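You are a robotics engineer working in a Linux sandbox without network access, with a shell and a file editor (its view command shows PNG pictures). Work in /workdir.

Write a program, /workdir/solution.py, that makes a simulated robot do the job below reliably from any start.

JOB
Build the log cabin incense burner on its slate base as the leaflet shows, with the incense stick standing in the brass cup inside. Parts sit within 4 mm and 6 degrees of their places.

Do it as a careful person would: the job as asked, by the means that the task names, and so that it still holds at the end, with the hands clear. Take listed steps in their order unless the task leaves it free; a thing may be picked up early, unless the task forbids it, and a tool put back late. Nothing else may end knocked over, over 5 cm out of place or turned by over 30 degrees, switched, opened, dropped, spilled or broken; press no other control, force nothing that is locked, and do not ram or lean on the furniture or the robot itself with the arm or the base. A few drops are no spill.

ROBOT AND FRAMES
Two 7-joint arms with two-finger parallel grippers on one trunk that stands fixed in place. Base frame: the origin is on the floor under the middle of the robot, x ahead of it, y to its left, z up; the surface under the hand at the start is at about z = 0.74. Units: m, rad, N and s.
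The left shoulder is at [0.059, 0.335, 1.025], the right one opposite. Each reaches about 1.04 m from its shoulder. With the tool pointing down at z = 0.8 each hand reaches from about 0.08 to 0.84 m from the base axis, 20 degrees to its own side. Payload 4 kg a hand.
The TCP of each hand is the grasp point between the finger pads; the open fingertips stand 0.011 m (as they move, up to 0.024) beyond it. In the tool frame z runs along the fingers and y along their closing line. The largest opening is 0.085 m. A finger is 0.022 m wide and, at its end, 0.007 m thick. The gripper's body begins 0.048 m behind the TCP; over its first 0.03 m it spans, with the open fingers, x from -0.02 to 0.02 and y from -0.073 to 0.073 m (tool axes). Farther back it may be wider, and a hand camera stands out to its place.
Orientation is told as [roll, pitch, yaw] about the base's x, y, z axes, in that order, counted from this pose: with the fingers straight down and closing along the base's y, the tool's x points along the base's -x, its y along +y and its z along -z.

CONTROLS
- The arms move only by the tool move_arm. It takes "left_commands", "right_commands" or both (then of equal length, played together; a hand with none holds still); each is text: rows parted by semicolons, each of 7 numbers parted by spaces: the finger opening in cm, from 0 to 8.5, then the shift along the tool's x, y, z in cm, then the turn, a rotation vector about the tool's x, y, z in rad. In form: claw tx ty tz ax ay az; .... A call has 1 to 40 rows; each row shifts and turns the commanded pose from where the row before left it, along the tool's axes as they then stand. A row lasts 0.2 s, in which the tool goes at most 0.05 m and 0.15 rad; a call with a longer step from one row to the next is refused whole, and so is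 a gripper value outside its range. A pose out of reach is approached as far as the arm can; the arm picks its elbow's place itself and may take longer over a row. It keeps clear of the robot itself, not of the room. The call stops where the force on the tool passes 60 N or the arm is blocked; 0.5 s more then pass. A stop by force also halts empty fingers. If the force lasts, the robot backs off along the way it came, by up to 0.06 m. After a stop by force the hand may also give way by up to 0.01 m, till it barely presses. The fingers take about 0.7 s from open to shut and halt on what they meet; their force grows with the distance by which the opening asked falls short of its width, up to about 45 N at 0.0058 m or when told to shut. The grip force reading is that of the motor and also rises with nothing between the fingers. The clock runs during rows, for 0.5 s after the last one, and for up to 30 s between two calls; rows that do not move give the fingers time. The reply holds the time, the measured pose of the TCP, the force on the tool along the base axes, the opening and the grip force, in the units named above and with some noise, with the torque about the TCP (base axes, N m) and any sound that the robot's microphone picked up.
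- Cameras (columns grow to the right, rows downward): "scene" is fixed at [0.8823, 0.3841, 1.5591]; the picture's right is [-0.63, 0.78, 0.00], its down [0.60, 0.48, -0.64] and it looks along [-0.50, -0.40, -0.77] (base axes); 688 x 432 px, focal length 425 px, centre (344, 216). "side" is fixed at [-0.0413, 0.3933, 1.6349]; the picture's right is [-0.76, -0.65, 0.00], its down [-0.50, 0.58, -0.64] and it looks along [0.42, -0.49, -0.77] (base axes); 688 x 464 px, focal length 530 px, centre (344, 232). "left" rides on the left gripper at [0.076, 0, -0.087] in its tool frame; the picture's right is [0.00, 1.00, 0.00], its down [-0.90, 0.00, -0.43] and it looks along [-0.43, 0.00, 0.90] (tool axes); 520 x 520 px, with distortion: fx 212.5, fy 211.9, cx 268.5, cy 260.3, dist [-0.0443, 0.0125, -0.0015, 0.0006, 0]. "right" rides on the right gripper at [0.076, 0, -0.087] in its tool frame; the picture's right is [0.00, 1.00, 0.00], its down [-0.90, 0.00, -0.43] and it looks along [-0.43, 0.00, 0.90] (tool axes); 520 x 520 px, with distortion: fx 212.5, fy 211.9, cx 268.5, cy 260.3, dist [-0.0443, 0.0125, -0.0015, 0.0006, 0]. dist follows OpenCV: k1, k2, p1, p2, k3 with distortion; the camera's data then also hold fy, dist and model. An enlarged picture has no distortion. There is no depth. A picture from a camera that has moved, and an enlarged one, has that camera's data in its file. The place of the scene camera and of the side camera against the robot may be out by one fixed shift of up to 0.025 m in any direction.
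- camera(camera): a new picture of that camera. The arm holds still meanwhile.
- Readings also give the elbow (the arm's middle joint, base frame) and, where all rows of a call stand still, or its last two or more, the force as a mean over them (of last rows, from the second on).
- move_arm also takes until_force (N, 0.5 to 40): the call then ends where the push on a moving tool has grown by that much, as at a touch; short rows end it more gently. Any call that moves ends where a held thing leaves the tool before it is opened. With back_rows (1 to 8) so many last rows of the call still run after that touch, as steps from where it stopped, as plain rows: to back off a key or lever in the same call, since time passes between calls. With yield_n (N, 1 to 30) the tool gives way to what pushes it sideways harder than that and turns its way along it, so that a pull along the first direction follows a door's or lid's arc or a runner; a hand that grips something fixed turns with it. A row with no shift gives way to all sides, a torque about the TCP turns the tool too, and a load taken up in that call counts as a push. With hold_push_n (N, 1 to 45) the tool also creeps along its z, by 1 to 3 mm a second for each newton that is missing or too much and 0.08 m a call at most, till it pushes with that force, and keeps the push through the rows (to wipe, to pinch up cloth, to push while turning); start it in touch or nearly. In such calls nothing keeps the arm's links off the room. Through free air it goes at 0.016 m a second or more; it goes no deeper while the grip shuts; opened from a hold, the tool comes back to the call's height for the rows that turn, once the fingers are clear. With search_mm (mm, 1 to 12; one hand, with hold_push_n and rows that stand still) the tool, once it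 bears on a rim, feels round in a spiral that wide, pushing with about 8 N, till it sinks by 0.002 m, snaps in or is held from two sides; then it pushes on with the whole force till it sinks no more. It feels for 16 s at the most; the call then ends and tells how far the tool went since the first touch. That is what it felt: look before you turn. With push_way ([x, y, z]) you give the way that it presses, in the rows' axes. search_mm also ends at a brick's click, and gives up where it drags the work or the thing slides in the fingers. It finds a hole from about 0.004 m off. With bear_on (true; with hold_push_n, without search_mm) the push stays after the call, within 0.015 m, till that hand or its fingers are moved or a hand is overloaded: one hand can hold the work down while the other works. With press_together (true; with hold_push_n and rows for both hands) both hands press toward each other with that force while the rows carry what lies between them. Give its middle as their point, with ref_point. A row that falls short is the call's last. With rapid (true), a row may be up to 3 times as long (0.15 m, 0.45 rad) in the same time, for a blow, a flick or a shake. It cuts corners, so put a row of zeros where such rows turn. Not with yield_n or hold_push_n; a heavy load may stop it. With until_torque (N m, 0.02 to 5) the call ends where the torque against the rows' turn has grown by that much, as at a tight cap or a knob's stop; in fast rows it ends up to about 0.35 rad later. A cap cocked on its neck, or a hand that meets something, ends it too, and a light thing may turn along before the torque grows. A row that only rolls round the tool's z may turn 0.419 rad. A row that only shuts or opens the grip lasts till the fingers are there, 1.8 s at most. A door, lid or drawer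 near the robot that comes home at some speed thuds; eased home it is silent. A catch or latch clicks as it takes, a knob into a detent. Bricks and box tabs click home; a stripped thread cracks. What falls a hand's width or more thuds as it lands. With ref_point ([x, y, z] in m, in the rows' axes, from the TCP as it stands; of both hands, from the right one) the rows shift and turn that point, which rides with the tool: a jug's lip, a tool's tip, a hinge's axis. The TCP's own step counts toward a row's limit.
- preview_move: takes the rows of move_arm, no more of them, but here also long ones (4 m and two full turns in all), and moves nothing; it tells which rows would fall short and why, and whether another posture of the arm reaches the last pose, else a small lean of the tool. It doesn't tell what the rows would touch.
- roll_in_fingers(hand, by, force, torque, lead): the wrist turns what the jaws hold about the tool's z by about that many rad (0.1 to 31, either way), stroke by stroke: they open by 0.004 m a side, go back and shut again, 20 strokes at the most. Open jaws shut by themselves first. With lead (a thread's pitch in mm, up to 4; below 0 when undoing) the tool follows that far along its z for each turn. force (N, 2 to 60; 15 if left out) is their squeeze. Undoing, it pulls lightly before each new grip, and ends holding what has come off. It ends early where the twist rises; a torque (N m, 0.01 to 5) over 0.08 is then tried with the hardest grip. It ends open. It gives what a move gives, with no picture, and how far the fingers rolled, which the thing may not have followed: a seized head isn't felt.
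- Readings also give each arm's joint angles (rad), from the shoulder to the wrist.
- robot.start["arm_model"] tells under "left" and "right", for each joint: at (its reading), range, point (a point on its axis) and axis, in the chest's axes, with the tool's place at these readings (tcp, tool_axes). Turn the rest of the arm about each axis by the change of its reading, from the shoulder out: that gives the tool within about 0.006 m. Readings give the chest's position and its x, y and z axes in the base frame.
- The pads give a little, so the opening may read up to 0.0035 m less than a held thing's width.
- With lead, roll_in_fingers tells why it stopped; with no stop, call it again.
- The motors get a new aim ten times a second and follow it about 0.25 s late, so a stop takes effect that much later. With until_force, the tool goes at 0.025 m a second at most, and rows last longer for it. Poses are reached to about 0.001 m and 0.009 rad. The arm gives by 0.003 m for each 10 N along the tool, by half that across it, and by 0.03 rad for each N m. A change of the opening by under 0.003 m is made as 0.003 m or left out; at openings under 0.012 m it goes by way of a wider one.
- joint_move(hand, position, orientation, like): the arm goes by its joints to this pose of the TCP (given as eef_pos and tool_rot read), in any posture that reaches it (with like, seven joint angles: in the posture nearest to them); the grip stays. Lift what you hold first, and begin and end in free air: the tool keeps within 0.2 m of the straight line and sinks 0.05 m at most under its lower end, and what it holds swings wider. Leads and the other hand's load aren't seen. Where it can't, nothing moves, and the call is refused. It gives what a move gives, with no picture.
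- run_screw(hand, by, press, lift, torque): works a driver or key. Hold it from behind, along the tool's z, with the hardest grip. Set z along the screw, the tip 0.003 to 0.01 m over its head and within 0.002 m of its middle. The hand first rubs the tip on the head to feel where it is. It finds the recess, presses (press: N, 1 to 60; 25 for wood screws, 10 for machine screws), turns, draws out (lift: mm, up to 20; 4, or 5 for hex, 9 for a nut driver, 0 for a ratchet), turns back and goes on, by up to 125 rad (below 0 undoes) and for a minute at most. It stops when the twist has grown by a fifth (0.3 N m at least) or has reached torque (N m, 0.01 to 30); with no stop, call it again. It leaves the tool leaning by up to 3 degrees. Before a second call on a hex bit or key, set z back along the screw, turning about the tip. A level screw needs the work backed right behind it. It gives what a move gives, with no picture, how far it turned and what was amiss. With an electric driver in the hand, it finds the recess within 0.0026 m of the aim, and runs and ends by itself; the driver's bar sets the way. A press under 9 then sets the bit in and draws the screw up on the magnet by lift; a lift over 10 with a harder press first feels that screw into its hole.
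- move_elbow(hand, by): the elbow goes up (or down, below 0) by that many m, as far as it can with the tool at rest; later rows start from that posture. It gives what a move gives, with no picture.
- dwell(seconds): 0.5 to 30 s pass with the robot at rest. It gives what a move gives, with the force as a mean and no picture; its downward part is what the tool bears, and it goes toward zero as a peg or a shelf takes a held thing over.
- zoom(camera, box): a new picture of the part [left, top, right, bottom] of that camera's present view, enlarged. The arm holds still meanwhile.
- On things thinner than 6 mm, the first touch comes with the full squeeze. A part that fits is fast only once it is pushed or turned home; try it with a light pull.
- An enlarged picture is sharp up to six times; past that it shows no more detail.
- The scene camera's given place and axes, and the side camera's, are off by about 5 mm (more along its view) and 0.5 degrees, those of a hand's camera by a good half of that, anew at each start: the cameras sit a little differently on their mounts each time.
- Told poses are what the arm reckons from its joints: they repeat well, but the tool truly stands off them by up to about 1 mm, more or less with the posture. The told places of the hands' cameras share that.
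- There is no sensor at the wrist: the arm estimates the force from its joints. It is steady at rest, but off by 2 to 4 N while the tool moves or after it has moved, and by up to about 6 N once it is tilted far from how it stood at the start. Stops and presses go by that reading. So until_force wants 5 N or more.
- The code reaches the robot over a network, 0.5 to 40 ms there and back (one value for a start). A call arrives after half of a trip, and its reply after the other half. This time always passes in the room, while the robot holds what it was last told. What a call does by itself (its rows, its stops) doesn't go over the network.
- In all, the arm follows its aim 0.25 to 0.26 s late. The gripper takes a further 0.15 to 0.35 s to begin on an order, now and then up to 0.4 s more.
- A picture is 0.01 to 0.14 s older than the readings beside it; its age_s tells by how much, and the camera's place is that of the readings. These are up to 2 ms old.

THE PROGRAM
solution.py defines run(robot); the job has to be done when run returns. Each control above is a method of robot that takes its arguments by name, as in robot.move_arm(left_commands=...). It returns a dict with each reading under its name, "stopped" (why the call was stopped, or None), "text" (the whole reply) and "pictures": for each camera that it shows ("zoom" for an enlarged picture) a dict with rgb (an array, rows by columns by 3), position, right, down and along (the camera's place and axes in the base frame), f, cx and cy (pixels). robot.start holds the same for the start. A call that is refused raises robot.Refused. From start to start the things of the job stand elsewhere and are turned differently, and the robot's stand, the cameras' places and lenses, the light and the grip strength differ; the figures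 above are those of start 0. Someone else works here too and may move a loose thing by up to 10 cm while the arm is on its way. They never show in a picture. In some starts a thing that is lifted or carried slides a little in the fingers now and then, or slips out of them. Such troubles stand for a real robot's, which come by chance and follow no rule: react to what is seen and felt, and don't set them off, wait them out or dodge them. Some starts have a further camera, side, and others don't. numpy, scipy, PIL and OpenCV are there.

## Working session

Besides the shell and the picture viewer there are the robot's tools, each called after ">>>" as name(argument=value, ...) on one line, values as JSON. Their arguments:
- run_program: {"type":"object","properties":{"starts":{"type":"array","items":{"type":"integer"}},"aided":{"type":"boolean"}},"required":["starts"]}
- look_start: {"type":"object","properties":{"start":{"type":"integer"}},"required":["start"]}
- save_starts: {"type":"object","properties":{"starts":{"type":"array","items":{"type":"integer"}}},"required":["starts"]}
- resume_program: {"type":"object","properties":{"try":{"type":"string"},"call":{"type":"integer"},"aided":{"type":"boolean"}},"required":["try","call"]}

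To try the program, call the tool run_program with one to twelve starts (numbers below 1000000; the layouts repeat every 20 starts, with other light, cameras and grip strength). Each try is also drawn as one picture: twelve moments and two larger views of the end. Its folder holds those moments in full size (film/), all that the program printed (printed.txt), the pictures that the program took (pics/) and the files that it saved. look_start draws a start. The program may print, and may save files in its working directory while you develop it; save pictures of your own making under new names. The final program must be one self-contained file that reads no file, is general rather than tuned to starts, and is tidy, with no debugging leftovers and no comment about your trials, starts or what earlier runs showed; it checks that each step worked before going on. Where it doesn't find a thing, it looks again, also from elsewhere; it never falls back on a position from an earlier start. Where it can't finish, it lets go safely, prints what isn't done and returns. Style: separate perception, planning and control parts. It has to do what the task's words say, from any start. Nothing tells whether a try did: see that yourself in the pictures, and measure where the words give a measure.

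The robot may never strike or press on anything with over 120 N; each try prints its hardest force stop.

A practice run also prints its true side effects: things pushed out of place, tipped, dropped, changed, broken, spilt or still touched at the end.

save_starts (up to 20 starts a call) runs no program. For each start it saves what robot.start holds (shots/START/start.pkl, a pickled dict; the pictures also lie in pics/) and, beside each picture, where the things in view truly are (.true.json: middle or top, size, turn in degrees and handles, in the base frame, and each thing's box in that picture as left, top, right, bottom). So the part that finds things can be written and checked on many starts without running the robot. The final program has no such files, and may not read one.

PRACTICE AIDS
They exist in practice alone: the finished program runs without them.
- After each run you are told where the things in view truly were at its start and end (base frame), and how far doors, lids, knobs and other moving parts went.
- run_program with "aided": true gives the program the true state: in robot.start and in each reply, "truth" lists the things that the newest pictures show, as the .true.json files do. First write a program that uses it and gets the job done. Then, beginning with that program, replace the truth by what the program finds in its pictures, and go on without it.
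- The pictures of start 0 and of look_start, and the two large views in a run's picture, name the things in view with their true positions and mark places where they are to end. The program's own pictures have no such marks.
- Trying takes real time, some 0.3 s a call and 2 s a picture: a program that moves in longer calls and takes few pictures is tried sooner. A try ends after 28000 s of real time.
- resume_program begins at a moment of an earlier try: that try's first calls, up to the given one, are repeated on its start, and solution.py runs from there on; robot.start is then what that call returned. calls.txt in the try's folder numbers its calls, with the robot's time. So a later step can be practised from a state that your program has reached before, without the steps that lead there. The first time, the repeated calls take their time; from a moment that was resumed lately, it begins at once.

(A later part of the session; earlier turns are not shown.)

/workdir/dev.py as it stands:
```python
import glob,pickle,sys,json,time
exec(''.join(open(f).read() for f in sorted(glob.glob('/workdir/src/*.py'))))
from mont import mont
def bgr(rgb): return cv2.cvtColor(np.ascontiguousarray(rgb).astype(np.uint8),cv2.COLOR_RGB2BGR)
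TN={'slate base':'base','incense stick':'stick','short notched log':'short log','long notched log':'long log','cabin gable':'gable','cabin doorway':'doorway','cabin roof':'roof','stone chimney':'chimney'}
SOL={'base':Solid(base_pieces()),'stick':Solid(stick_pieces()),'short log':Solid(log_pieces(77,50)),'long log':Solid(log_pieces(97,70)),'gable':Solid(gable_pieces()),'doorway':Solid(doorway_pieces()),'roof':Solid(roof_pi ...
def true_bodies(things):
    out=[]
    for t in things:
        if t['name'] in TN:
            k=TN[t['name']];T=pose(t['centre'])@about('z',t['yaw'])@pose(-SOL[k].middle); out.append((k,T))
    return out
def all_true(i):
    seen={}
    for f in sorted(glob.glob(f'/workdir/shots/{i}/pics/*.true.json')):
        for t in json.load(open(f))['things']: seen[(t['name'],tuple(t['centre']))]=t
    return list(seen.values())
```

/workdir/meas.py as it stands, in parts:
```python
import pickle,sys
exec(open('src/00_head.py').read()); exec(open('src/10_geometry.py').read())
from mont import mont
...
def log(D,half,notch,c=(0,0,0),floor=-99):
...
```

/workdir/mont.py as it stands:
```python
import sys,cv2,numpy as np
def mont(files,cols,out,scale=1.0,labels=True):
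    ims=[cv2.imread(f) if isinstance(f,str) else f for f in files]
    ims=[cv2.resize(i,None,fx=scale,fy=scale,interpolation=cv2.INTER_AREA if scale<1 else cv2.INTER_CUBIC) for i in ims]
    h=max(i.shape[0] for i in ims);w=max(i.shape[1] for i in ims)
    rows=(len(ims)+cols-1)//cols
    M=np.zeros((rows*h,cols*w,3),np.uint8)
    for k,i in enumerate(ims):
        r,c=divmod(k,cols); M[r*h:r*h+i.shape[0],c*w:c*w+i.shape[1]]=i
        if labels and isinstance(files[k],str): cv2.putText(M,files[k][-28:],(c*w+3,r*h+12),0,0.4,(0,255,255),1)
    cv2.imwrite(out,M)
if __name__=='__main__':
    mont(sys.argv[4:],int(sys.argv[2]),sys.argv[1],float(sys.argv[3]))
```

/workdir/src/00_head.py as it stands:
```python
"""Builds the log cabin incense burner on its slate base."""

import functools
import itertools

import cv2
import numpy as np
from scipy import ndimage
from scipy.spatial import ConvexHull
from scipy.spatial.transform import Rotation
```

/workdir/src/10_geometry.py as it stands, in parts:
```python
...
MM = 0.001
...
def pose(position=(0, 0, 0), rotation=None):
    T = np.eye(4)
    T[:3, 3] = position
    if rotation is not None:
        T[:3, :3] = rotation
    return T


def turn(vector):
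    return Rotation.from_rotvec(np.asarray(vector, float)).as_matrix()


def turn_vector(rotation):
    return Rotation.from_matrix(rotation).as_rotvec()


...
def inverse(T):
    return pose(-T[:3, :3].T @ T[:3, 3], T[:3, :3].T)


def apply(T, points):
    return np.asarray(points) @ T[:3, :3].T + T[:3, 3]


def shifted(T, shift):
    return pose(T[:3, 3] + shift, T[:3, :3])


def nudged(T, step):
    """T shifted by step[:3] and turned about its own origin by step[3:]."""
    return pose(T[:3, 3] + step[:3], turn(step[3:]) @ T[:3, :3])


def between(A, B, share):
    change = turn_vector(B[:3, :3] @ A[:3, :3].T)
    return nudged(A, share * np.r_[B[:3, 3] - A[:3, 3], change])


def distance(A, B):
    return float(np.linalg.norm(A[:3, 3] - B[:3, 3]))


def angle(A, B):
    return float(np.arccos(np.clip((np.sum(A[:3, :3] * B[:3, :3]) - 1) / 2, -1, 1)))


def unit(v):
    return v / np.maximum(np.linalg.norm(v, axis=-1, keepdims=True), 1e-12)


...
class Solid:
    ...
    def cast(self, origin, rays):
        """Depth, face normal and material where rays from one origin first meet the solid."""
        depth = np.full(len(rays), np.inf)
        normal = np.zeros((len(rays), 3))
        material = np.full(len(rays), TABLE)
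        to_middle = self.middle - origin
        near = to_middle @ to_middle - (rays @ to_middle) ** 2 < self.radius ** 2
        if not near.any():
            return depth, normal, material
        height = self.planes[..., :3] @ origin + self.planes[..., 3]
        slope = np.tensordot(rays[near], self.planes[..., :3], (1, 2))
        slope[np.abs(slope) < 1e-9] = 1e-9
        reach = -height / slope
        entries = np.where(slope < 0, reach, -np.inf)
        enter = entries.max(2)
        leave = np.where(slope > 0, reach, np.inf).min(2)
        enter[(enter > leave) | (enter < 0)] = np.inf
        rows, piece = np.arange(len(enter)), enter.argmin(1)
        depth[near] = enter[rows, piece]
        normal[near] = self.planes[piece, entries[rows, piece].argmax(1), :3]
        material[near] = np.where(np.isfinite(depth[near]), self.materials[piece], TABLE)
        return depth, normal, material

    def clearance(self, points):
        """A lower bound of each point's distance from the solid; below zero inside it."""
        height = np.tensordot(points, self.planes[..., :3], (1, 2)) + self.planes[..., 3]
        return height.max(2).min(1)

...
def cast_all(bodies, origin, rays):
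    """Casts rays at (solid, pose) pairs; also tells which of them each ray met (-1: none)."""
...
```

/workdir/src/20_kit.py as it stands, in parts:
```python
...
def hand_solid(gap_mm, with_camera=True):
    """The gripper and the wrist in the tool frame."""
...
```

```bash
cd /workdir && python3 - <<'E'
s=open('src/10_geometry.py').read()
old=s[s.index("        to_middle = self.middle - origin"):s.index("        height = self.planes[..., :3] @ origin")]
new='''        bounds = (np.array([self.low, self.high]) - origin)[:, None] / np.where(rays == 0, 1e-9, rays)
        near = bounds.max(0).min(1) > np.maximum(bounds.min(0).max(1), 0)
        if not near.any():
            return depth, normal, material
'''
s=s.replace(old,new)
open('src/10_geometry.py','w').write(s)
E
cat > src/30_pictures.py <<'E'


# ---------------------------------------------------------------------------
# Perception: pictures and colours
# ---------------------------------------------------------------------------

# Colours as log ratios to the table's own. For each material: its range of lightness, then
# red minus green (dark end, light end, spread) and blue minus green (the same).
COLOURS = np.array([
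    [-0.75, 0.35, 0.04, -0.02, 0.018, -0.035, 0.02, 0.020],
    [-1.70, -0.30, 0.48, 0.28, 0.050, -0.37, -0.12, 0.090],
    [-1.20, -0.20, -0.09, -0.09, 0.025, 0.15, 0.165, 0.028],
    [-1.70, -0.35, -0.53, -0.35, 0.070, -0.27, -0.08, 0.050],
    [-1.80, -0.35, 1.02, 0.62, 0.100, -0.10, 0.11, 0.060],
    [-1.90, -0.35, 0.08, -0.01, 0.035, -0.49, -0.29, 0.065],
    [-1.50, -0.05, 0.05, 0.01, 0.022, 0.02, 0.06, 0.022],
    [-2.20, 0.20, 0.60, 0.00, 0.110, -1.60, -0.60, 0.250],
    [-3.50, -1.35, 0.00, -0.03, 0.060, 0.00, 0.09, 0.070],
    [-0.20, 0.50, -0.02, -0.02, 0.025, 0.09, 0.09, 0.035]], np.float32)
DARK_LEVEL = 6.0


def material_odds(rgb, white):
    """The probability of each material (first axis) for an array of colours."""
    level = (rgb / white).max(-1, keepdims=True)
    rgb = np.where(rgb > 250, np.maximum(rgb, white * level), rgb)
    logs = np.log((rgb + DARK_LEVEL) / (white + DARK_LEVEL)).astype(np.float32)
    light, red, blue = logs.mean(-1), logs[..., 0] - logs[..., 1], logs[..., 2] - logs[..., 1]
    grain = (1.2 / (rgb.mean(-1) + DARK_LEVEL)).astype(np.float32) ** 2
    odds = []
    for dark, bright, red0, red1, red_spread, blue0, blue1, blue_spread in COLOURS:
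        inside = np.clip(light, dark, bright)
        share = (inside - dark) / (bright - dark)
        red_var, blue_var = red_spread ** 2 + grain, blue_spread ** 2 + grain
        misfit = ((red - red0 - share * (red1 - red0)) ** 2 / red_var
                  + (blue - blue0 - share * (blue1 - blue0)) ** 2 / blue_var + ((light - inside) / 0.15) ** 2)
        odds.append((1 + misfit / 8) ** -5 / np.sqrt(red_var * blue_var) / (bright - dark))
    odds = np.array(odds)
    return odds / (odds.sum(0) + 0.05)


def camera_pose(data):
    u, _, vt = np.linalg.svd(np.c_[data["right"], data["down"], data["along"]])
    return pose(data["position"], u @ vt)


class Eye:
    """What is known of one hand's camera: its mount, the mount's error and the table's colour."""

    def __init__(self, data, tool):
        self.lens = data
        self.mount = inverse(tool) @ camera_pose(data)
        self.error = np.zeros(6)
        self.white = np.full(3, 200.0)

    def correction(self):
        return nudged(np.eye(4), self.error)


class Picture:
    """An undistorted picture from a hand's camera."""

    def __init__(self, data, eye, gap):
        self.rgb = np.asarray(data["rgb"], np.float32)
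        self.eye = eye
        self.told = camera_pose(data)
        self.f = data["f"]
        self.centre = np.array([data["cx"], data["cy"]])
        self.tool = self.told @ inverse(eye.mount)
        self.hand = (hand_solid(round(gap / MM), False), self.tool)

    @property
    def camera(self):
        return self.told @ self.eye.correction()

    def project(self, points):
        local = apply(inverse(self.camera), points)
        return local[..., :2] / np.maximum(local[..., 2:], 1e-3) * self.f + self.centre

    def rays(self, pixels):
        flat = (pixels - self.centre) / self.f
        return unit(np.c_[flat, np.ones(len(flat))]) @ self.camera[:3, :3].T

    def holds(self, pixels, margin=3):
        return ((pixels > margin) & (pixels < np.array(self.rgb.shape[1::-1]) - margin)).all(-1)

    def sample(self, pixels, image=None):
        """Values of the picture (or of an image of its size) at a 2-d array of pixel places."""
        at = (pixels - 0.5).astype(np.float32)
        image = self.rgb if image is None else image
        return cv2.remap(image, at, None, cv2.INTER_LINEAR, borderMode=cv2.BORDER_REPLICATE)

    def materials(self, rgb):
        return material_odds(rgb, self.eye.white)


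def table_colour(colours):
    """The table's colour from pixels that mostly show it, even where a channel is clipped."""
    light = colours.mean(1)
    lit = colours[light > 0.8 * np.percentile(light, 80)]
    weakest = np.median(lit, 0).argmin()
    whole = lit[lit.max(1) < 250]
    if len(whole) < 0.02 * len(lit):
        return np.median(lit, 0)
    tint = np.median(whole / whole[:, weakest, None], 0)
    return tint * np.median(lit[:, weakest])
E
cat > src/40_fit.py <<'E'


# ---------------------------------------------------------------------------
# Perception: fitting a shape's edges to pictures
# ---------------------------------------------------------------------------

ON_TABLE = np.array([0.03, 0.03, 0.0003, 0.001, 0.001, 0.3])
MOUNT_DOUBT = np.array([0.003, 0.003, 0.005, 0.005, 0.005, 0.005])
Fit = collections.namedtuple("Fit", "pose score doubt")


def outline(picture, bodies, others, most):
    """Points on the edges of (solid, pose) pairs that the picture should show.

    Gives their places, pixels and normals in the picture, the materials on the two sides and how
    clear an edge to expect (1 where the material changes).
    """
    origin = picture.camera[:3, 3]
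    starts, ends, owners = [], [], []
    for k, (solid, T) in enumerate(bodies):
        towards = apply(inverse(T), origin) - solid.edges.mean(1)
        front = np.einsum("efi,ei->ef", solid.edge_faces, towards) > 0
        sharp = (solid.edge_faces[:, 0] * solid.edge_faces[:, 1]).sum(1) < 0.75
        edges = apply(T, solid.edges[(front[:, 0] != front[:, 1]) | (front.all(1) & sharp)])
        starts.append(edges[:, 0])
        ends.append(edges[:, 1])
        owners.append(np.full(len(edges), k))
    starts, ends, owners = np.vstack(starts), np.vstack(ends), np.concatenate(owners)
    lengths = np.linalg.norm(np.cross(ends - starts, unit(starts - origin)), axis=1)
    run = np.r_[0, np.cumsum(lengths)]
    pixel = distance(picture.camera, bodies[0][1]) / picture.f
    spacing = max(4 * pixel, run[-1] / (8 * most))
    along = np.arange(spacing / 2, run[-1], spacing)
    edge = np.searchsorted(run, along) - 1
    way = ends[edge] - starts[edge]
    points = starts[edge] + way * ((along - run[edge]) / lengths[edge])[:, None]
    keep = np.flatnonzero(picture.holds(picture.project(points), 6))
    keep = keep[::len(keep) // (3 * most) + 1]
    points, way, owners = points[keep], way[keep], owners[edge[keep]]
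    for k, (solid, T) in enumerate(bodies):
        mine = np.flatnonzero(owners == k)
        owners[mine[solid.clearance(apply(inverse(T), points[mine])) < -0.3 * MM]] = -1
    points, way = points[owners >= 0], way[owners >= 0]
    pixels = picture.project(points)
    normals = unit(picture.project(points + MM * unit(way)) - pixels)[:, ::-1] * [-1, 1]

    scene = [*bodies, *others, picture.hand]
    offset = max(1.5, 0.5 * MM / pixel)
    rays = picture.rays(np.vstack([pixels - offset * normals, pixels + offset * normals]))
    depth, face, material, which = (a.reshape(2, len(points), *a.shape[1:]) for a in cast_all(scene, origin, rays))
    reach = np.linalg.norm(points - origin, axis=1)
    nearest = which[depth.argmin(0), np.arange(len(points))]
    shown = ((depth.max(0) > reach - 2 * MM) & (np.abs(depth.min(0) - reach) < 10 * MM)
             & (nearest < len(bodies)) & (which != len(scene) - 1).all(0))
    step = np.minimum(depth.max(0), 9) - np.minimum(depth.min(0), 9) > 12 * MM
    crease = (face[0] * face[1]).sum(1) < 0.75
    clarity = np.select([material[0] != material[1], step, crease], [1.0, 0.4, 0.2], 0.0) * shown
    keep = clarity > 0
    return points[keep], pixels[keep], normals[keep], material[:, keep], clarity[keep]


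def edges_across(picture, pixels, normals, materials, reach):
    """The four likeliest edges within reach (in pixels) of each point: offsets and weights."""
    count, half = len(pixels), 20
    stride = np.maximum(1.0, reach / (half - 4))
    steps = np.arange(-half, half + 1)
    across = (stride[:, None] * steps)[:, :, None, None] * normals[:, None, None]
    beside = np.linspace(-2.4, 2.4, 4)[:, None] * (normals[:, ::-1] * [-1, 1])[:, None, None]
    grid = pixels[:, None, None] + across + beside
    profile = picture.sample(grid.reshape(count, -1, 2)).reshape(count, len(steps), -1, 3).mean(2)
    slope = np.linalg.norm(ndimage.gaussian_filter1d(profile, 0.9, axis=1, order=1), axis=2)
    contrast = slope / (ndimage.uniform_filter1d(profile.mean(2), 5, axis=1) + 20)

    rows = np.arange(count)
    odds = picture.materials(profile)
    first, second = odds[materials[0], rows], odds[materials[1], rows]
    window = np.array([1, 1, 1, 0, 0, 0, 0, 0, 0]) / 3
    before = ndimage.correlate1d(first - second, window, axis=1, mode="nearest")
    after = ndimage.correlate1d(second - first, window[::-1], axis=1, mode="nearest")
    alike = (materials[0] == materials[1])[:, None]
    suits = np.where(alike, 0.2 + 0.8 * ndimage.uniform_filter1d(first, 7, axis=1),
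                     np.exp(2.0 * np.minimum(before + after - 1.5, 0)))
    weight = suits * contrast ** 2 / (contrast ** 2 + 0.06 ** 2) * np.sqrt(slope / (slope.max(1, keepdims=True) + 1e-6))
    weight *= (slope >= np.roll(slope, 1, 1)) & (slope > np.roll(slope, -1, 1)) & (np.abs(steps) < half - 2)

    best = np.clip(np.argsort(-weight, axis=1)[:, :4], 1, 2 * half - 1)
    left, peak, right = (slope[rows[:, None], best + k] for k in (-1, 0, 1))
    fine = np.clip(0.5 * (left - right) / np.minimum(left - 2 * peak + right, -1e-3), -0.5, 0.5)
    return (steps[best] + fine) * stride[:, None], weight[rows[:, None], best]


def edge_evidence(picture, bodies, others, reach, most):
    """Edge points with the direction in which the picture fixes each, and candidate offsets in m."""
    points, pixels, normals, materials, clarity = outline(picture, bodies, others, most)
    if len(points) < 4:
        return None
    camera = picture.camera
    local = apply(inverse(camera), points)
    gradient = np.c_[normals, -(normals * local[:, :2]).sum(1) / local[:, 2]]
    pixel = local[:, 2] / picture.f / np.linalg.norm(gradient, axis=1)
    offsets, weights = edges_across(picture, pixels, normals, materials, reach / pixel)
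    share = np.full(len(points), min(1.0, 60 / clarity.sum()))
    return dict(points=points, ways=unit(gradient) @ camera[:3, :3].T, offsets=offsets * pixel[:, None],
                weights=weights, pixel=pixel, clarity=clarity, share=share,
                camera=np.c_[-unit(gradient), -np.cross(local, unit(gradient))])


def fit_shape(pictures, shape, guess, others=(), frame=None, doubt=ON_TABLE, reaches=(10, 4, 1.5), eye=None):
    """Moves a rigid shape, given as (solid, local pose) pairs, till its edges lie on the pictures'.

    The guess is trusted as far as `doubt` says, along and about the axes of `frame`. With `eye`, that
    camera's mount is corrected as well. The score is the share of clear edges that were found.
    """
    frame = pose(guess[:3, 3]) if frame is None else frame
    trust = 1 / np.r_[doubt, MOUNT_DOUBT if eye else np.full(6, 1e-7)] ** 2
    state = np.r_[np.zeros(6), eye.error if eye else np.zeros(6)]
    T = guess
    for reach in np.array(reaches) * MM:
        bodies = [(solid, T @ local) for solid, local in shape]
        found = [edge_evidence(p, bodies, others, reach, 250 if reach > 5 * MM else 450) for p in pictures]
        found = [e for e in found if e]
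        if not found:
            return Fit(guess, 0.0, np.full(6, np.inf))
        e = {key: np.concatenate([f[key] for f in found]) for key in found[0]}
        ways = e["ways"] @ frame[:3, :3]
        arms = apply(inverse(frame), e["points"]) - state[:3]
        J = np.c_[ways, np.cross(arms, ways), e["camera"]]
        change = np.zeros(12)
        for blur in reach * np.array([0.5, 0.4, 0.3, 0.22, 0.16, 0.12]):
            sigma = np.sqrt(blur ** 2 + (0.2 * MM) ** 2 + (0.4 * e["pixel"]) ** 2)
            misses = e["offsets"] - (J @ change)[:, None]
            belief = e["weights"] * np.exp(-0.5 * (misses / sigma[:, None]) ** 2)
            belief /= belief.sum(1, keepdims=True) + 0.06
            weight = e["clarity"] * e["share"] / sigma ** 2
            information = (J.T * (weight * belief.sum(1))) @ J + np.diag(trust)
            pull = J.T @ (weight * (belief * misses).sum(1)) - trust * (state + change)
            change += np.linalg.solve(information, pull)
        state += change
        T = frame @ nudged(np.eye(4), state[:6]) @ inverse(frame) @ guess
        if eye:
            eye.error = state[6:].copy()
    close = np.abs(e["offsets"] - (J @ change)[:, None]) < (0.6 * MM + e["pixel"])[:, None]
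    met = np.minimum((e["weights"] * close).max(1) / 0.25, 1)
    counts = e["clarity"] ** 3
    return Fit(T, float(met @ counts / (counts.sum() + 3)), np.sqrt(np.diag(np.linalg.inv(information))[:6]))
E
sed -i 's/^import functools/import collections\nimport functools/' src/00_head.py
cat > t6.py <<'E'
from dev import *
import meas
cam,OBJ=pickle.load(open('measstate.pkl','rb'))
NM={'short':'short log','long':'long log','chim':'chimney','door':'doorway','gable2':'gable'}
st=pickle.load(open('shots/0/start.pkl','rb'))
def toolof(r,s): return pose(r[s+'_eef_pos'],Rotation.from_euler('xyz',r[s+'_tool_rot']).as_matrix()@np.diag([-1.,1,-1]))
eyes={s:Eye(st['pictures'][s],toolof(st,s)) for s in('left','right')}
for s in eyes:
    eyes[s].white=table_colour(st['pictures'][s]['rgb'][100:280].reshape(-1,3).astype(float)); eyes[s].error=cam[s]; print(eyes[s].white)
rng=np.random.default_rng(0)
for name,side,p in meas.V:
    if p['f']>1000 and name in('short','long','base','roof','gable','gable2'): continue
    P=Picture(p,eyes[side],0.085); T=OBJ[name]
    others=[(SOL[NM.get(k,k)],t) for k,t in OBJ.items() if k!=name]
    res=[];t=time.time()
    for k in range(4):
        g=nudged(T,np.r_[rng.normal(0,0.004,2),0,0,0,rng.normal(0,0.04)])
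        f=fit_shape([P],[(SOL[NM.get(name,name)],np.eye(4))],g,others)
        res.append('%.2f/%.2f/%.2f'%(distance(f.pose,T)*1000,np.degrees(angle(f.pose,T)),f.score))
    print(name,int(p['f']),*res,'t%.2f'%((time.time()-t)/4),np.round(f.doubt[[0,1,5]]*1000,2))
E
python3 t6.py
```

```text
[189.2027972  176.81632653 152.        ]
[217.47126437 202.52054795 176.        ]
short 507 0.19/0.01/0.98 0.19/0.01/0.98 0.20/0.01/0.98 0.20/0.01/0.98 t0.05 [0.15 0.06 1.  ]
short 553 0.85/0.06/0.97 0.79/0.06/0.97 0.77/0.06/0.97 0.85/0.06/0.97 t0.04 [0.27 0.09 0.93]
short 505 0.73/0.05/0.98 0.74/0.05/0.98 0.74/0.04/0.98 0.74/0.05/0.98 t0.05 [0.1  0.05 1.02]
short 503 0.58/0.08/0.83 0.58/0.08/0.83 0.58/0.08/0.83 0.58/0.08/0.83 t0.04 [0.11 0.13 1.57]
short 632 0.40/0.18/0.75 0.40/0.19/0.76 0.40/0.19/0.76 0.40/0.18/0.75 t0.03 [0.13 0.24 3.61]
roof 405 0.14/0.02/0.95 0.14/0.02/0.95 0.14/0.02/0.95 0.14/0.02/0.95 t0.03 [0.09 0.07 1.12]
roof 487 0.08/0.02/0.97 0.09/0.02/0.97 0.08/0.02/0.97 0.09/0.02/0.97 t0.03 [0.09 0.13 1.44]
roof 403 0.64/0.03/0.96 0.64/0.03/0.96 0.64/0.03/0.96 0.64/0.03/0.96 t0.03 [0.08 0.07 1.11]
roof 426 0.58/0.10/0.93 0.58/0.10/0.93 0.58/0.10/0.93 0.58/0.10/0.93 t0.03 [0.22 0.07 0.98]
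roof 680 0.47/0.15/0.88 0.47/0.15/0.88 0.47/0.15/0.88 0.48/0.15/0.88 t0.02 [0.18 0.08 1.  ]
roof 921 0.11/0.30/0.79 0.13/0.29/0.79 0.11/0.30/0.79 0.13/0.29/0.79 t0.01 [0.26 0.27 2.84]
base 318 0.39/0.07/0.97 0.39/0.07/0.97 0.39/0.07/0.97 0.39/0.07/0.97 t0.08 [0.07 0.1  0.96]
base 363 0.63/0.08/0.95 0.65/0.08/0.96 0.64/0.08/0.95 0.64/0.08/0.96 t0.06 [0.12 0.09 1.12]
base 320 0.27/0.01/0.97 0.26/0.01/0.95 0.26/0.01/0.95 0.28/0.01/0.97 t0.07 [0.07 0.12 1.01]
base 335 0.28/0.02/0.97 0.28/0.02/0.97 0.30/0.01/0.97 0.30/0.01/0.97 t0.07 [0.07 0.16 1.06]
stick 1219 0.04/0.25/0.96 0.04/1.93/0.96 0.04/4.97/0.96 0.04/4.03/0.96 t0.01 [ 0.06  0.06 57.64]
stick 1218 0.48/3.27/0.96 0.45/2.27/0.96 0.50/3.36/0.96 0.54/9.09/0.96 t0.01 [7.00e-02 3.30e-01 7.95e+01]
chim 1219 0.10/0.15/0.75 0.10/0.15/0.75 0.10/0.15/0.75 0.10/0.13/0.75 t0.03 [0.07 0.07 4.15]
chim 1219 0.13/0.18/0.75 0.13/0.18/0.76 0.13/0.18/0.75 0.13/0.19/0.76 t0.03 [0.18 0.19 4.8 ]
door 1030 0.33/0.37/0.98 0.33/0.37/0.98 0.33/0.37/0.98 0.33/0.37/0.98 t0.02 [0.06 0.06 3.42]
door 1140 0.24/0.49/0.95 0.24/0.49/0.95 0.23/0.47/0.95 0.24/0.51/0.95 t0.03 [0.19 0.13 5.9 ]
door 1140 0.34/0.26/0.92 0.38/0.38/0.94 0.36/0.25/0.92 0.35/0.25/0.92 t0.03 [0.16 0.24 2.85]
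door 1140 0.31/0.24/0.92 0.30/0.24/0.91 0.31/0.22/0.91 0.30/0.24/0.92 t0.03 [0.18 0.22 2.84]
gable 533 0.64/0.02/0.93 0.64/0.02/0.92 0.64/0.02/0.92 0.64/0.02/0.92 t0.02 [0.06 0.1  1.11]
gable 586 0.28/0.03/0.86 0.30/0.03/0.86 0.19/0.03/0.86 0.21/0.03/0.86 t0.01 [0.29 1.14 2.14]
gable 530 0.49/0.05/0.90 15.02/6.51/0.42 0.49/0.05/0.90 0.49/0.05/0.90 t0.02 [0.06 0.1  1.09]
gable 569 0.22/0.02/0.81 0.21/0.02/0.81 0.21/0.02/0.81 0.21/0.02/0.80 t0.04 [0.11 0.1  1.46]
gable2 536 0.48/0.06/0.98 0.48/0.06/0.98 0.48/0.06/0.98 0.48/0.06/0.98 t0.02 [0.06 0.1  1.07]
gable2 668 0.18/0.01/0.93 0.18/0.02/0.93 0.18/0.01/0.93 0.18/0.01/0.93 t0.03 [0.16 0.08 1.87]
gable2 588 0.34/0.03/0.93 0.34/0.04/0.94 0.34/0.04/0.94 0.33/0.04/0.95 t0.03 [0.17 0.12 2.04]
long 411 1.00/0.02/0.99 1.00/0.02/0.99 1.00/0.02/0.99 1.00/0.02/0.99 t0.04 [0.05 0.13 0.82]
long 409 0.26/0.07/0.94 0.26/0.07/0.94 0.26/0.06/0.94 0.26/0.07/0.94 t0.04 [0.06 0.2  0.91]
```

```bash
cd /workdir && df -h /workdir | tail -1 && python3 -c "
import pickle,numpy as np
st=pickle.load(open('shots/0/start.pkl','rb')); print(st['arm_model']['right'])
for i in range(20):
    st=pickle.load(open(f'shots/{i}/start.pkl','rb')); print(i,st['left_eef_pos'],st['left_joint angles'][6],st['right_eef_pos'],st['right_joint angles'][6],st['chest position'],st['left_tool_rot'])
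" | cut -c1-700
cat > src/60_reach.py <<'E'


# ---------------------------------------------------------------------------
# Planning: what an arm can reach
# ---------------------------------------------------------------------------

FINGERS_DOWN = np.diag([-1.0, 1.0, -1.0])
NEAREST, FARTHEST = 0.275, 0.722
MOST_TWIST = 2.8


def wrap(a):
    return (a + np.pi) % (2 * np.pi) - np.pi


def tool_rotation(heading, lean=(0, 0, 0)):
    """Fingers down with the camera's side towards `heading`, then leant by a turn vector."""
    return turn(lean) @ turn((heading - np.pi) * UP) @ FINGERS_DOWN


def heading_and_lean(T):
    axis = np.cross(-UP, T[:3, 2])
    lean = unit(axis) * np.arctan2(np.linalg.norm(axis), -T[2, 2])
    x = turn(-lean) @ T[:3, 0]
    return np.arctan2(x[1], x[0]), lean


class Reach:
    """An elbow-up model of one arm; its methods take one tool pose or a stack of them."""

    def __init__(self, start, side):
        model = start["arm_model"][side]
        shoulder, elbow, wrist = np.array(model["point"])[[1, 3, 5]]
        self.shoulder = np.array(start["chest position"]) + shoulder @ np.array(start["chest axes"])
        self.upper, self.fore = np.linalg.norm(elbow - shoulder), np.linalg.norm(wrist - elbow)
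        self.hand = np.linalg.norm(model["tcp"] - wrist)
        self.twist_sign = -np.sign(model["axis"][6][2])

    def wrist(self, T):
        return T[..., :3, 3] - self.hand * T[..., :3, 2] - self.shoulder

    def bearing(self, T):
        wrist = self.wrist(T)
        return np.arctan2(wrist[..., 1], wrist[..., 0])

    def posture(self, T):
        """The wrist's distance from the shoulder, its bend and its twist."""
        wrist, x, z = self.wrist(T), T[..., :3, 0], T[..., :3, 2]
        span = np.linalg.norm(wrist, axis=-1)
        out = unit(wrist)
        up = unit(UP - out * out[..., 2:])
        cosine = np.clip((span ** 2 + self.fore ** 2 - self.upper ** 2) / (2 * span * self.fore), -1, 1)[..., None]
        forearm = cosine * out - np.sqrt(1 - cosine ** 2) * up
        hinge = unit(np.cross(forearm, z))
        bend = np.arccos(np.clip((forearm * z).sum(-1), -1, 1))
        bend = np.where((hinge * np.cross(UP, out)).sum(-1) > 0, bend, -bend)
        return span, bend, np.arctan2(-(x * hinge).sum(-1), (x * np.cross(z, hinge)).sum(-1))

    def strain(self, T):
        """Zero for an easy pose, rising towards the joints' ends, infinite beyond them."""
        span, bend, twist = self.posture(T)
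        margins = np.array([(FARTHEST - span) / 0.04, (span - NEAREST) / 0.06, (bend - 0.25) / 0.35,
                            (1.95 - bend) / 0.2, (MOST_TWIST - np.abs(twist)) / 0.6])
        return np.where(margins.min(0) < 0, np.inf, 1.5 * (np.maximum(1 - margins, 0) ** 2).sum(0))

    def pulled_in(self, T):
        """The pose moved level, towards or away from the shoulder, till the wrist is within reach."""
        wrist = self.wrist(T)
        level = np.hypot(*wrist[:2])
        limits = np.sqrt(np.maximum(np.array([NEAREST + 0.01, FARTHEST - 0.003]) ** 2 - wrist[2] ** 2, 0.2 ** 2))
        return shifted(T, np.r_[wrist[:2], 0] * (np.clip(level, *limits) / level - 1))

    def sweep(self, start, twist, goal):
        """Poses from start, where the wrist has this twist, to goal, turning the way the wrist can."""
        (heading0, lean0), (heading1, lean1) = heading_and_lean(start), heading_and_lean(goal)
        about_right = self.bearing(goal) - self.bearing(start) - (self.posture(goal)[2] - twist)
        swing = about_right + wrap(heading1 - heading0 - about_right)
        count = int(max(distance(start, goal) / 0.046, np.hypot(swing, np.linalg.norm(lean1 - lean0)) / 0.14)) + 1
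        return [pose(start[:3, 3] + s * (goal[:3, 3] - start[:3, 3]),
                     tool_rotation(heading0 + s * swing, lean0 + s * (lean1 - lean0)))
                for s in np.linspace(0, 1, count + 1)]
E
cat > src/70_control.py <<'E'


# ---------------------------------------------------------------------------
# Control: one arm with its gripper and camera
# ---------------------------------------------------------------------------

WIDE_OPEN = 0.085
MOST_ROWS = 40
ROW_SHIFT, ROW_TURN = 0.049, 0.147


class Trouble(Exception):
    """A step did not go as planned."""


class Arm:
    def __init__(self, robot, side):
        self.robot, self.side = robot, side
        self.reach = Reach(robot.start, side)
        self.opening = WIDE_OPEN
        self.read(robot.start)
        self.eye = Eye(robot.start["pictures"][side], self.tool)

    def read(self, reply):
        def reading(name):
            return reply[f"{self.side}_{name}"]
        self.tool = pose(reading("eef_pos"), Rotation.from_euler("xyz", reading("tool_rot")).as_matrix() @ FINGERS_DOWN)
        self.gap, self.squeeze = reading("finger_gap"), reading("grasp_force")
        self.force = np.array(reading("ft_force"))
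        self.twist = self.reach.twist_sign * reading("joint angles")[6]
        self.stopped = reply["stopped"]

    def rows(self, path, pace=1.0):
        rows, last = [], self.tool
        for T in path:
            count = int(max(distance(last, T) / ROW_SHIFT, angle(last, T) / ROW_TURN) / pace) + 1
            poses = [between(last, T, k / count) for k in range(count + 1)]
            for a, b in itertools.pairwise(poses):
                step = inverse(a) @ b
                rows.append(np.r_[100 * step[:3, 3], turn_vector(step[:3, :3])])
            last = T
        return rows

    def text(self, rows):
        return ";".join(" ".join(f"{v:.4f}" for v in (100 * self.opening, *row)) for row in rows)

    def send(self, rows, **options):
        self.read(self.robot.move_arm(**{f"{self.side}_commands": self.text(rows)}, **options))

    def move(self, path, pace=1.0, settle=0, **options):
        """Follows the poses; tells whether the tool got to the last one."""
        for first in range(0, len(path), MOST_ROWS):
            leg = path[first:first + MOST_ROWS]
            rows = self.rows(leg, pace) + [np.zeros(6)] * settle
            for row in range(0, len(rows), MOST_ROWS):
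                self.send(rows[row:row + MOST_ROWS], **options)
                if self.stopped:
                    return False
            if distance(self.tool, leg[-1]) > 0.012 or angle(self.tool, leg[-1]) > 0.06:
                return False
        return True

    def set_fingers(self, opening):
        self.opening = opening
        self.send([np.zeros(6)])

    def look(self, points=None, margin=0.0):
        """A picture of the points with this much room round them; without points, the whole view."""
        lens = self.eye.lens
        size = min(lens["rgb"].shape[:2])
        middle, half = np.full(2, size / 2), size / 2
        if points is not None:
            local = apply(inverse(self.tool @ self.eye.mount), points)
            depth = np.maximum(local[:, 2:], 0.02)
            flat = np.vstack([(local[:, :2] + s * margin) / depth for s in (-1, 1)])
            flat *= 1 + lens["dist"][0] * np.minimum((flat ** 2).sum(1, keepdims=True), 1.5)
            pixels = np.clip(flat * lens["f"] + [lens["cx"], lens["cy"]], 0, size)
            half = np.clip(np.ptp(pixels, axis=0).max() / 2, size / 10, size / 2)
            middle = np.clip((pixels.min(0) + pixels.max(0)) / 2, half, size - half)
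        corner, side = (middle - half).astype(int).tolist(), int(2 * half)
        reply = self.robot.zoom(camera=self.side, box=[*corner, corner[0] + side, corner[1] + side])
        return Picture(reply["pictures"]["zoom"], self.eye, self.gap)
E
cat > devtail.py <<'E'


# ---- development wrapper ----
import pickle, time, json
class Logged:
    def __init__(self, robot):
        self._r = robot; self.Refused = robot.Refused; self.start = robot.start; self.log = []; self.truth = robot.start.get('truth')
        self.add('start', {}, robot.start); self.t0 = time.time(); self.now = 0
    def add(self, name, kw, r):
        c = dict(r); c['pictures'] = {k: {**p, 'rgb': cv2.imencode('.png', np.asarray(p['rgb']), [cv2.IMWRITE_PNG_COMPRESSION, 1])[1]} for k, p in r.get('pictures', {}).items()}
        self.log.append((name, kw, c))
        if r.get('truth') is not None: self.truth = r['truth']
        self.now = r.get('time_s', getattr(self, 'now', 0))
    def __getattr__(self, name):
        def call(**kw):
            r = getattr(self._r, name)(**kw); self.add(name, kw, r); return r
        return call
def run(robot):
    global LOG
    LOG = Logged(robot)
    try: main(LOG)
    finally:
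        pickle.dump(LOG.log, open('log.pkl', 'wb')); print('END t=%.0f real=%.0f cpu=%.0f calls=%d' % (LOG.now, time.time() - LOG.t0, time.process_time(), len(LOG.log) - 1))
E
cat > x_survey.py <<'E'
def view_pose(arm, spot, height, twist, lean=0.0):
    bearing = np.arctan2(*(spot[:2] - arm.reach.shoulder[:2])[::-1])
    R = tool_rotation(bearing - twist, -lean * np.array([-np.sin(bearing), np.cos(bearing), 0]))
    camera = np.r_[spot[:2], 0.74] - height * R[:, 2]
    return arm.reach.pulled_in(pose(camera - R @ arm.eye.mount[:3, 3], R))
def main(robot):
    arms = {s: Arm(robot, s) for s in ('left', 'right')}
    truth = robot.start['truth']; truth = truth['things'] if isinstance(truth, dict) else truth
    base = np.array([t['centre'] for t in truth if t['name'] == 'slate base'][0])
    def go(arm, T):
        ok = arm.move(arm.reach.sweep(arm.tool, arm.twist, T)[1:], settle=1)
        q = robot.log[-1][2][arm.side + '_joint angles']
        print(arm.side, ok, robot.now, np.round(arm.reach.posture(T), 2), q, arm.stopped, 'err %.1f' % (1000 * distance(T, arm.tool)))
    def view(arm, spot, h, twist, lean=0.0, rad=0.27):
        go(arm, view_pose(arm, np.array(spot), h, twist, lean))
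        if h > 0.3: arm.look()
        else: arm.look(np.array([[*spot[:2], 0.75]]), 0.16)
    def park(arm, s): go(arm, pose((0.38, 0.62 * s, 1.05), tool_rotation(s * 0.7)))
    view(arms['left'], (0.42, 0.42), 0.44, 2.2)
    park(arms['left'], 1)
    for side, s in (('right', -1), ('left', 1)):
        a = arms[side]
        if s < 0: view(a, (0.42, -0.42), 0.44, -2.2)
        view(a, (0.36, 0.1 * s), 0.42, 1.8 * s)
        view(a, base, 0.24, 2.0 * s)
        view(a, base, 0.26, 0, 0.45)
        view(a, base, 0.22, -1.6 * s)
        view(a, (0.66, 0.12 * s), 0.44, -0.5 * s)
        view(a, (0.64, 0.42 * s), 0.42, 0)
        if s < 0: park(a, s)
E
cat > build.sh <<'E'
#!/bin/bash
# build.sh            -> final program;  build.sh x.py -> dev program with logging wrapper and x.py's overrides
cd /workdir
if [ -z "$1" ]; then cat src/*.py > solution.py; else (cat src/*.py | sed 's/^def run(robot)/def main(robot)/'; cat devtail.py; echo; cat "$@") > solution.py; fi
python3 -c "import ast;ast.parse(open('solution.py').read())" && wc -l solution.py
E
chmod +x build.sh; ./build.sh x_survey.py
```

```text
/dev/vda        252G  1.7G   80G   3% /
{'at': [-0.41521, 0.58085, -1.04563, 1.56032, 0.5154, 1.30132, 2.44154], 'range': [[-3.05433, 3.05433], [-2.19911, 2.19911], [-3.05433, 3.05433], [0.03491, 2.53073], [-3.05433, 3.05433], [-2.04204, 2.04204], [-3.05433, 3.05433]], 'point': [[0.06, -0.33, -0.1284], [0.0578, -0.3349, 0.0], [0.1609, -0.3873, 0.1759], [0.2636, -0.4291, 0.3548], [0.4144, -0.295, 0.3023], [0.4925, -0.2292, 0.2741], [0.4924, -0.2291, 0.1066]], 'axis': [[0.0, 0.0, 1.0], [0.4034, 0.915, 0.0], [-0.5021, 0.2213, -0.836], [-0.4596, 0.7506, 0.4748], [-0.7378, -0.6203, 0.2664], [-0.6436, 0.7654, -0.0003], [-0.0001, 0.0004, 1.0]], 'slides': [False, False, False, False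, False, False, False], 'tcp': [0.4924, -0.2292, -0.0354]
0 [0.4993, 0.2137, 1.034] 2.665 [0.4923, -0.2294, 0.9893] 2.442 [0.0001, 0.0001, 1.0248] [0.0, 0.0, -0.002]
1 [0.4849, 0.3251, 0.9932] 2.69 [0.4546, -0.0736, 1.0913] 2.473 [0.0001, 0.0001, 1.0249] [0.0, 0.0, -0.002]
2 [0.5117, 0.467, 1.0214] -2.456 [0.3746, -0.0374, 1.0593] 2.361 [-0.0, 0.0001, 1.0247] [0.0, 0.0, -0.002]
3 [0.4174, 0.1928, 1.0749] 2.67 [0.5021, -0.2084, 0.9939] 2.505 [-0.0001, -0.0001, 1.0246] [0.0, 0.0, -0.002]
4 [0.5564, 0.3366, 0.9892] -2.8 [0.5129, -0.1793, 0.9828] 2.466 [0.0001, 0.0002, 1.0247] [-0.003, -0.002, -0.001]
5 [0.4744, 0.2646, 1.087] 2.841 [0.5122, -0.1806, 1.0235] 2.498 [-0.0002, -0.0, 1.0247] [0.0, 0.0, 0.0]
6 [0.4425, 0.3151, 1.0411] 2.395 [0.5334, -0.1042, 1.0221] 2.468 [0.0001, -0.0003, 1.0249] [0.0, -0.002, 0.0]
7 [0.5219, 0.1532, 0.9981] 2.529 [0.4876, -0.2403, 1.0656] 2.498 [-0.0001, -0.0001, 1.0247] [-0.002, 0.0, 0.0]
8 [0.5057, 0.1976, 0.9984] 2.578 [0.4801, -0.2541, 1.0776] 2.536 [0.0001, -0.0001, 1.0247] [0.0, 0.0, 0.0]
9 [0.4135, 0.2004, 1.0883] 2.721 [0.4425, -0.1249, 1.0774] 2.482 [0.0001, 0.0001, 1.0248] [0.0, 0.0, 0.0]
10 [0.4631, 0.284, 1.08] 2.735 [0.5256, -0.1363, 1.0034] 2.456 [-0.0, 0.0001, 1.0247] [0.0, 0.0, -0.002]
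11 [0.4926, 0.2295, 0.9996] 2.669 [0.4959, -0.2239, 1.0307] 2.454 [0.0001, -0.0001, 1.0248] [-0.002, 0.0, 0.0]
12 [0.5075, 0.1944, 1.0375] 2.597 [0.4714, -0.2712, 1.0697] 2.466 [-0.0, -0.0001, 1.0249] [0.0, 0.0, 0.0]
13 [0.5577, 0.4499, 0.987] -2.578 [0.4593, -0.022, 0.9857] 2.428 [0.0, -0.0, 1.0248] [0.0, -0.002, 0.0]
14 [0.4202, 0.1862, 1.0655] 2.663 [0.4475, -0.1063, 1.0408] 2.424 [0.0002, 0.0, 1.0248] [-0.002, 0.002, 0.0]
15 [0.5062, 0.198, 1.0241] 2.581 [0.4765, -0.2616, 1.0144] 2.438 [-0.0002, 0.0, 1.0249] [0.0, 0.0, 0.0]
16 [0.5246, 0.2426, 1.0033] 2.358 [0.4447, -0.1156, 1.052] 2.454 [-0.0002, -0.0, 1.0247] [0.0, -0.002, -0.002]
17 [0.4906, 0.2335, 1.028] 2.758 [0.4989, -0.2158, 1.0001] 2.433 [-0.0, -0.0001, 1.0248] [0.0, 0.0, 0.0]
18 [0.4686, 0.3573, 1.078] -2.667 [0.5234, -0.1456, 1.032] 2.489 [-0.0002, -0.0001, 1.0247] [-0.002, -0.002, -0.003]
19 [0.4678, 0.2761, 1.0155] 2.506 [0.449, -0.0991, 1.0898] 2.471 [-0.0, 0.0001, 1.0247] [-0.002, -0.001, 0.0]
746 solution.py
```

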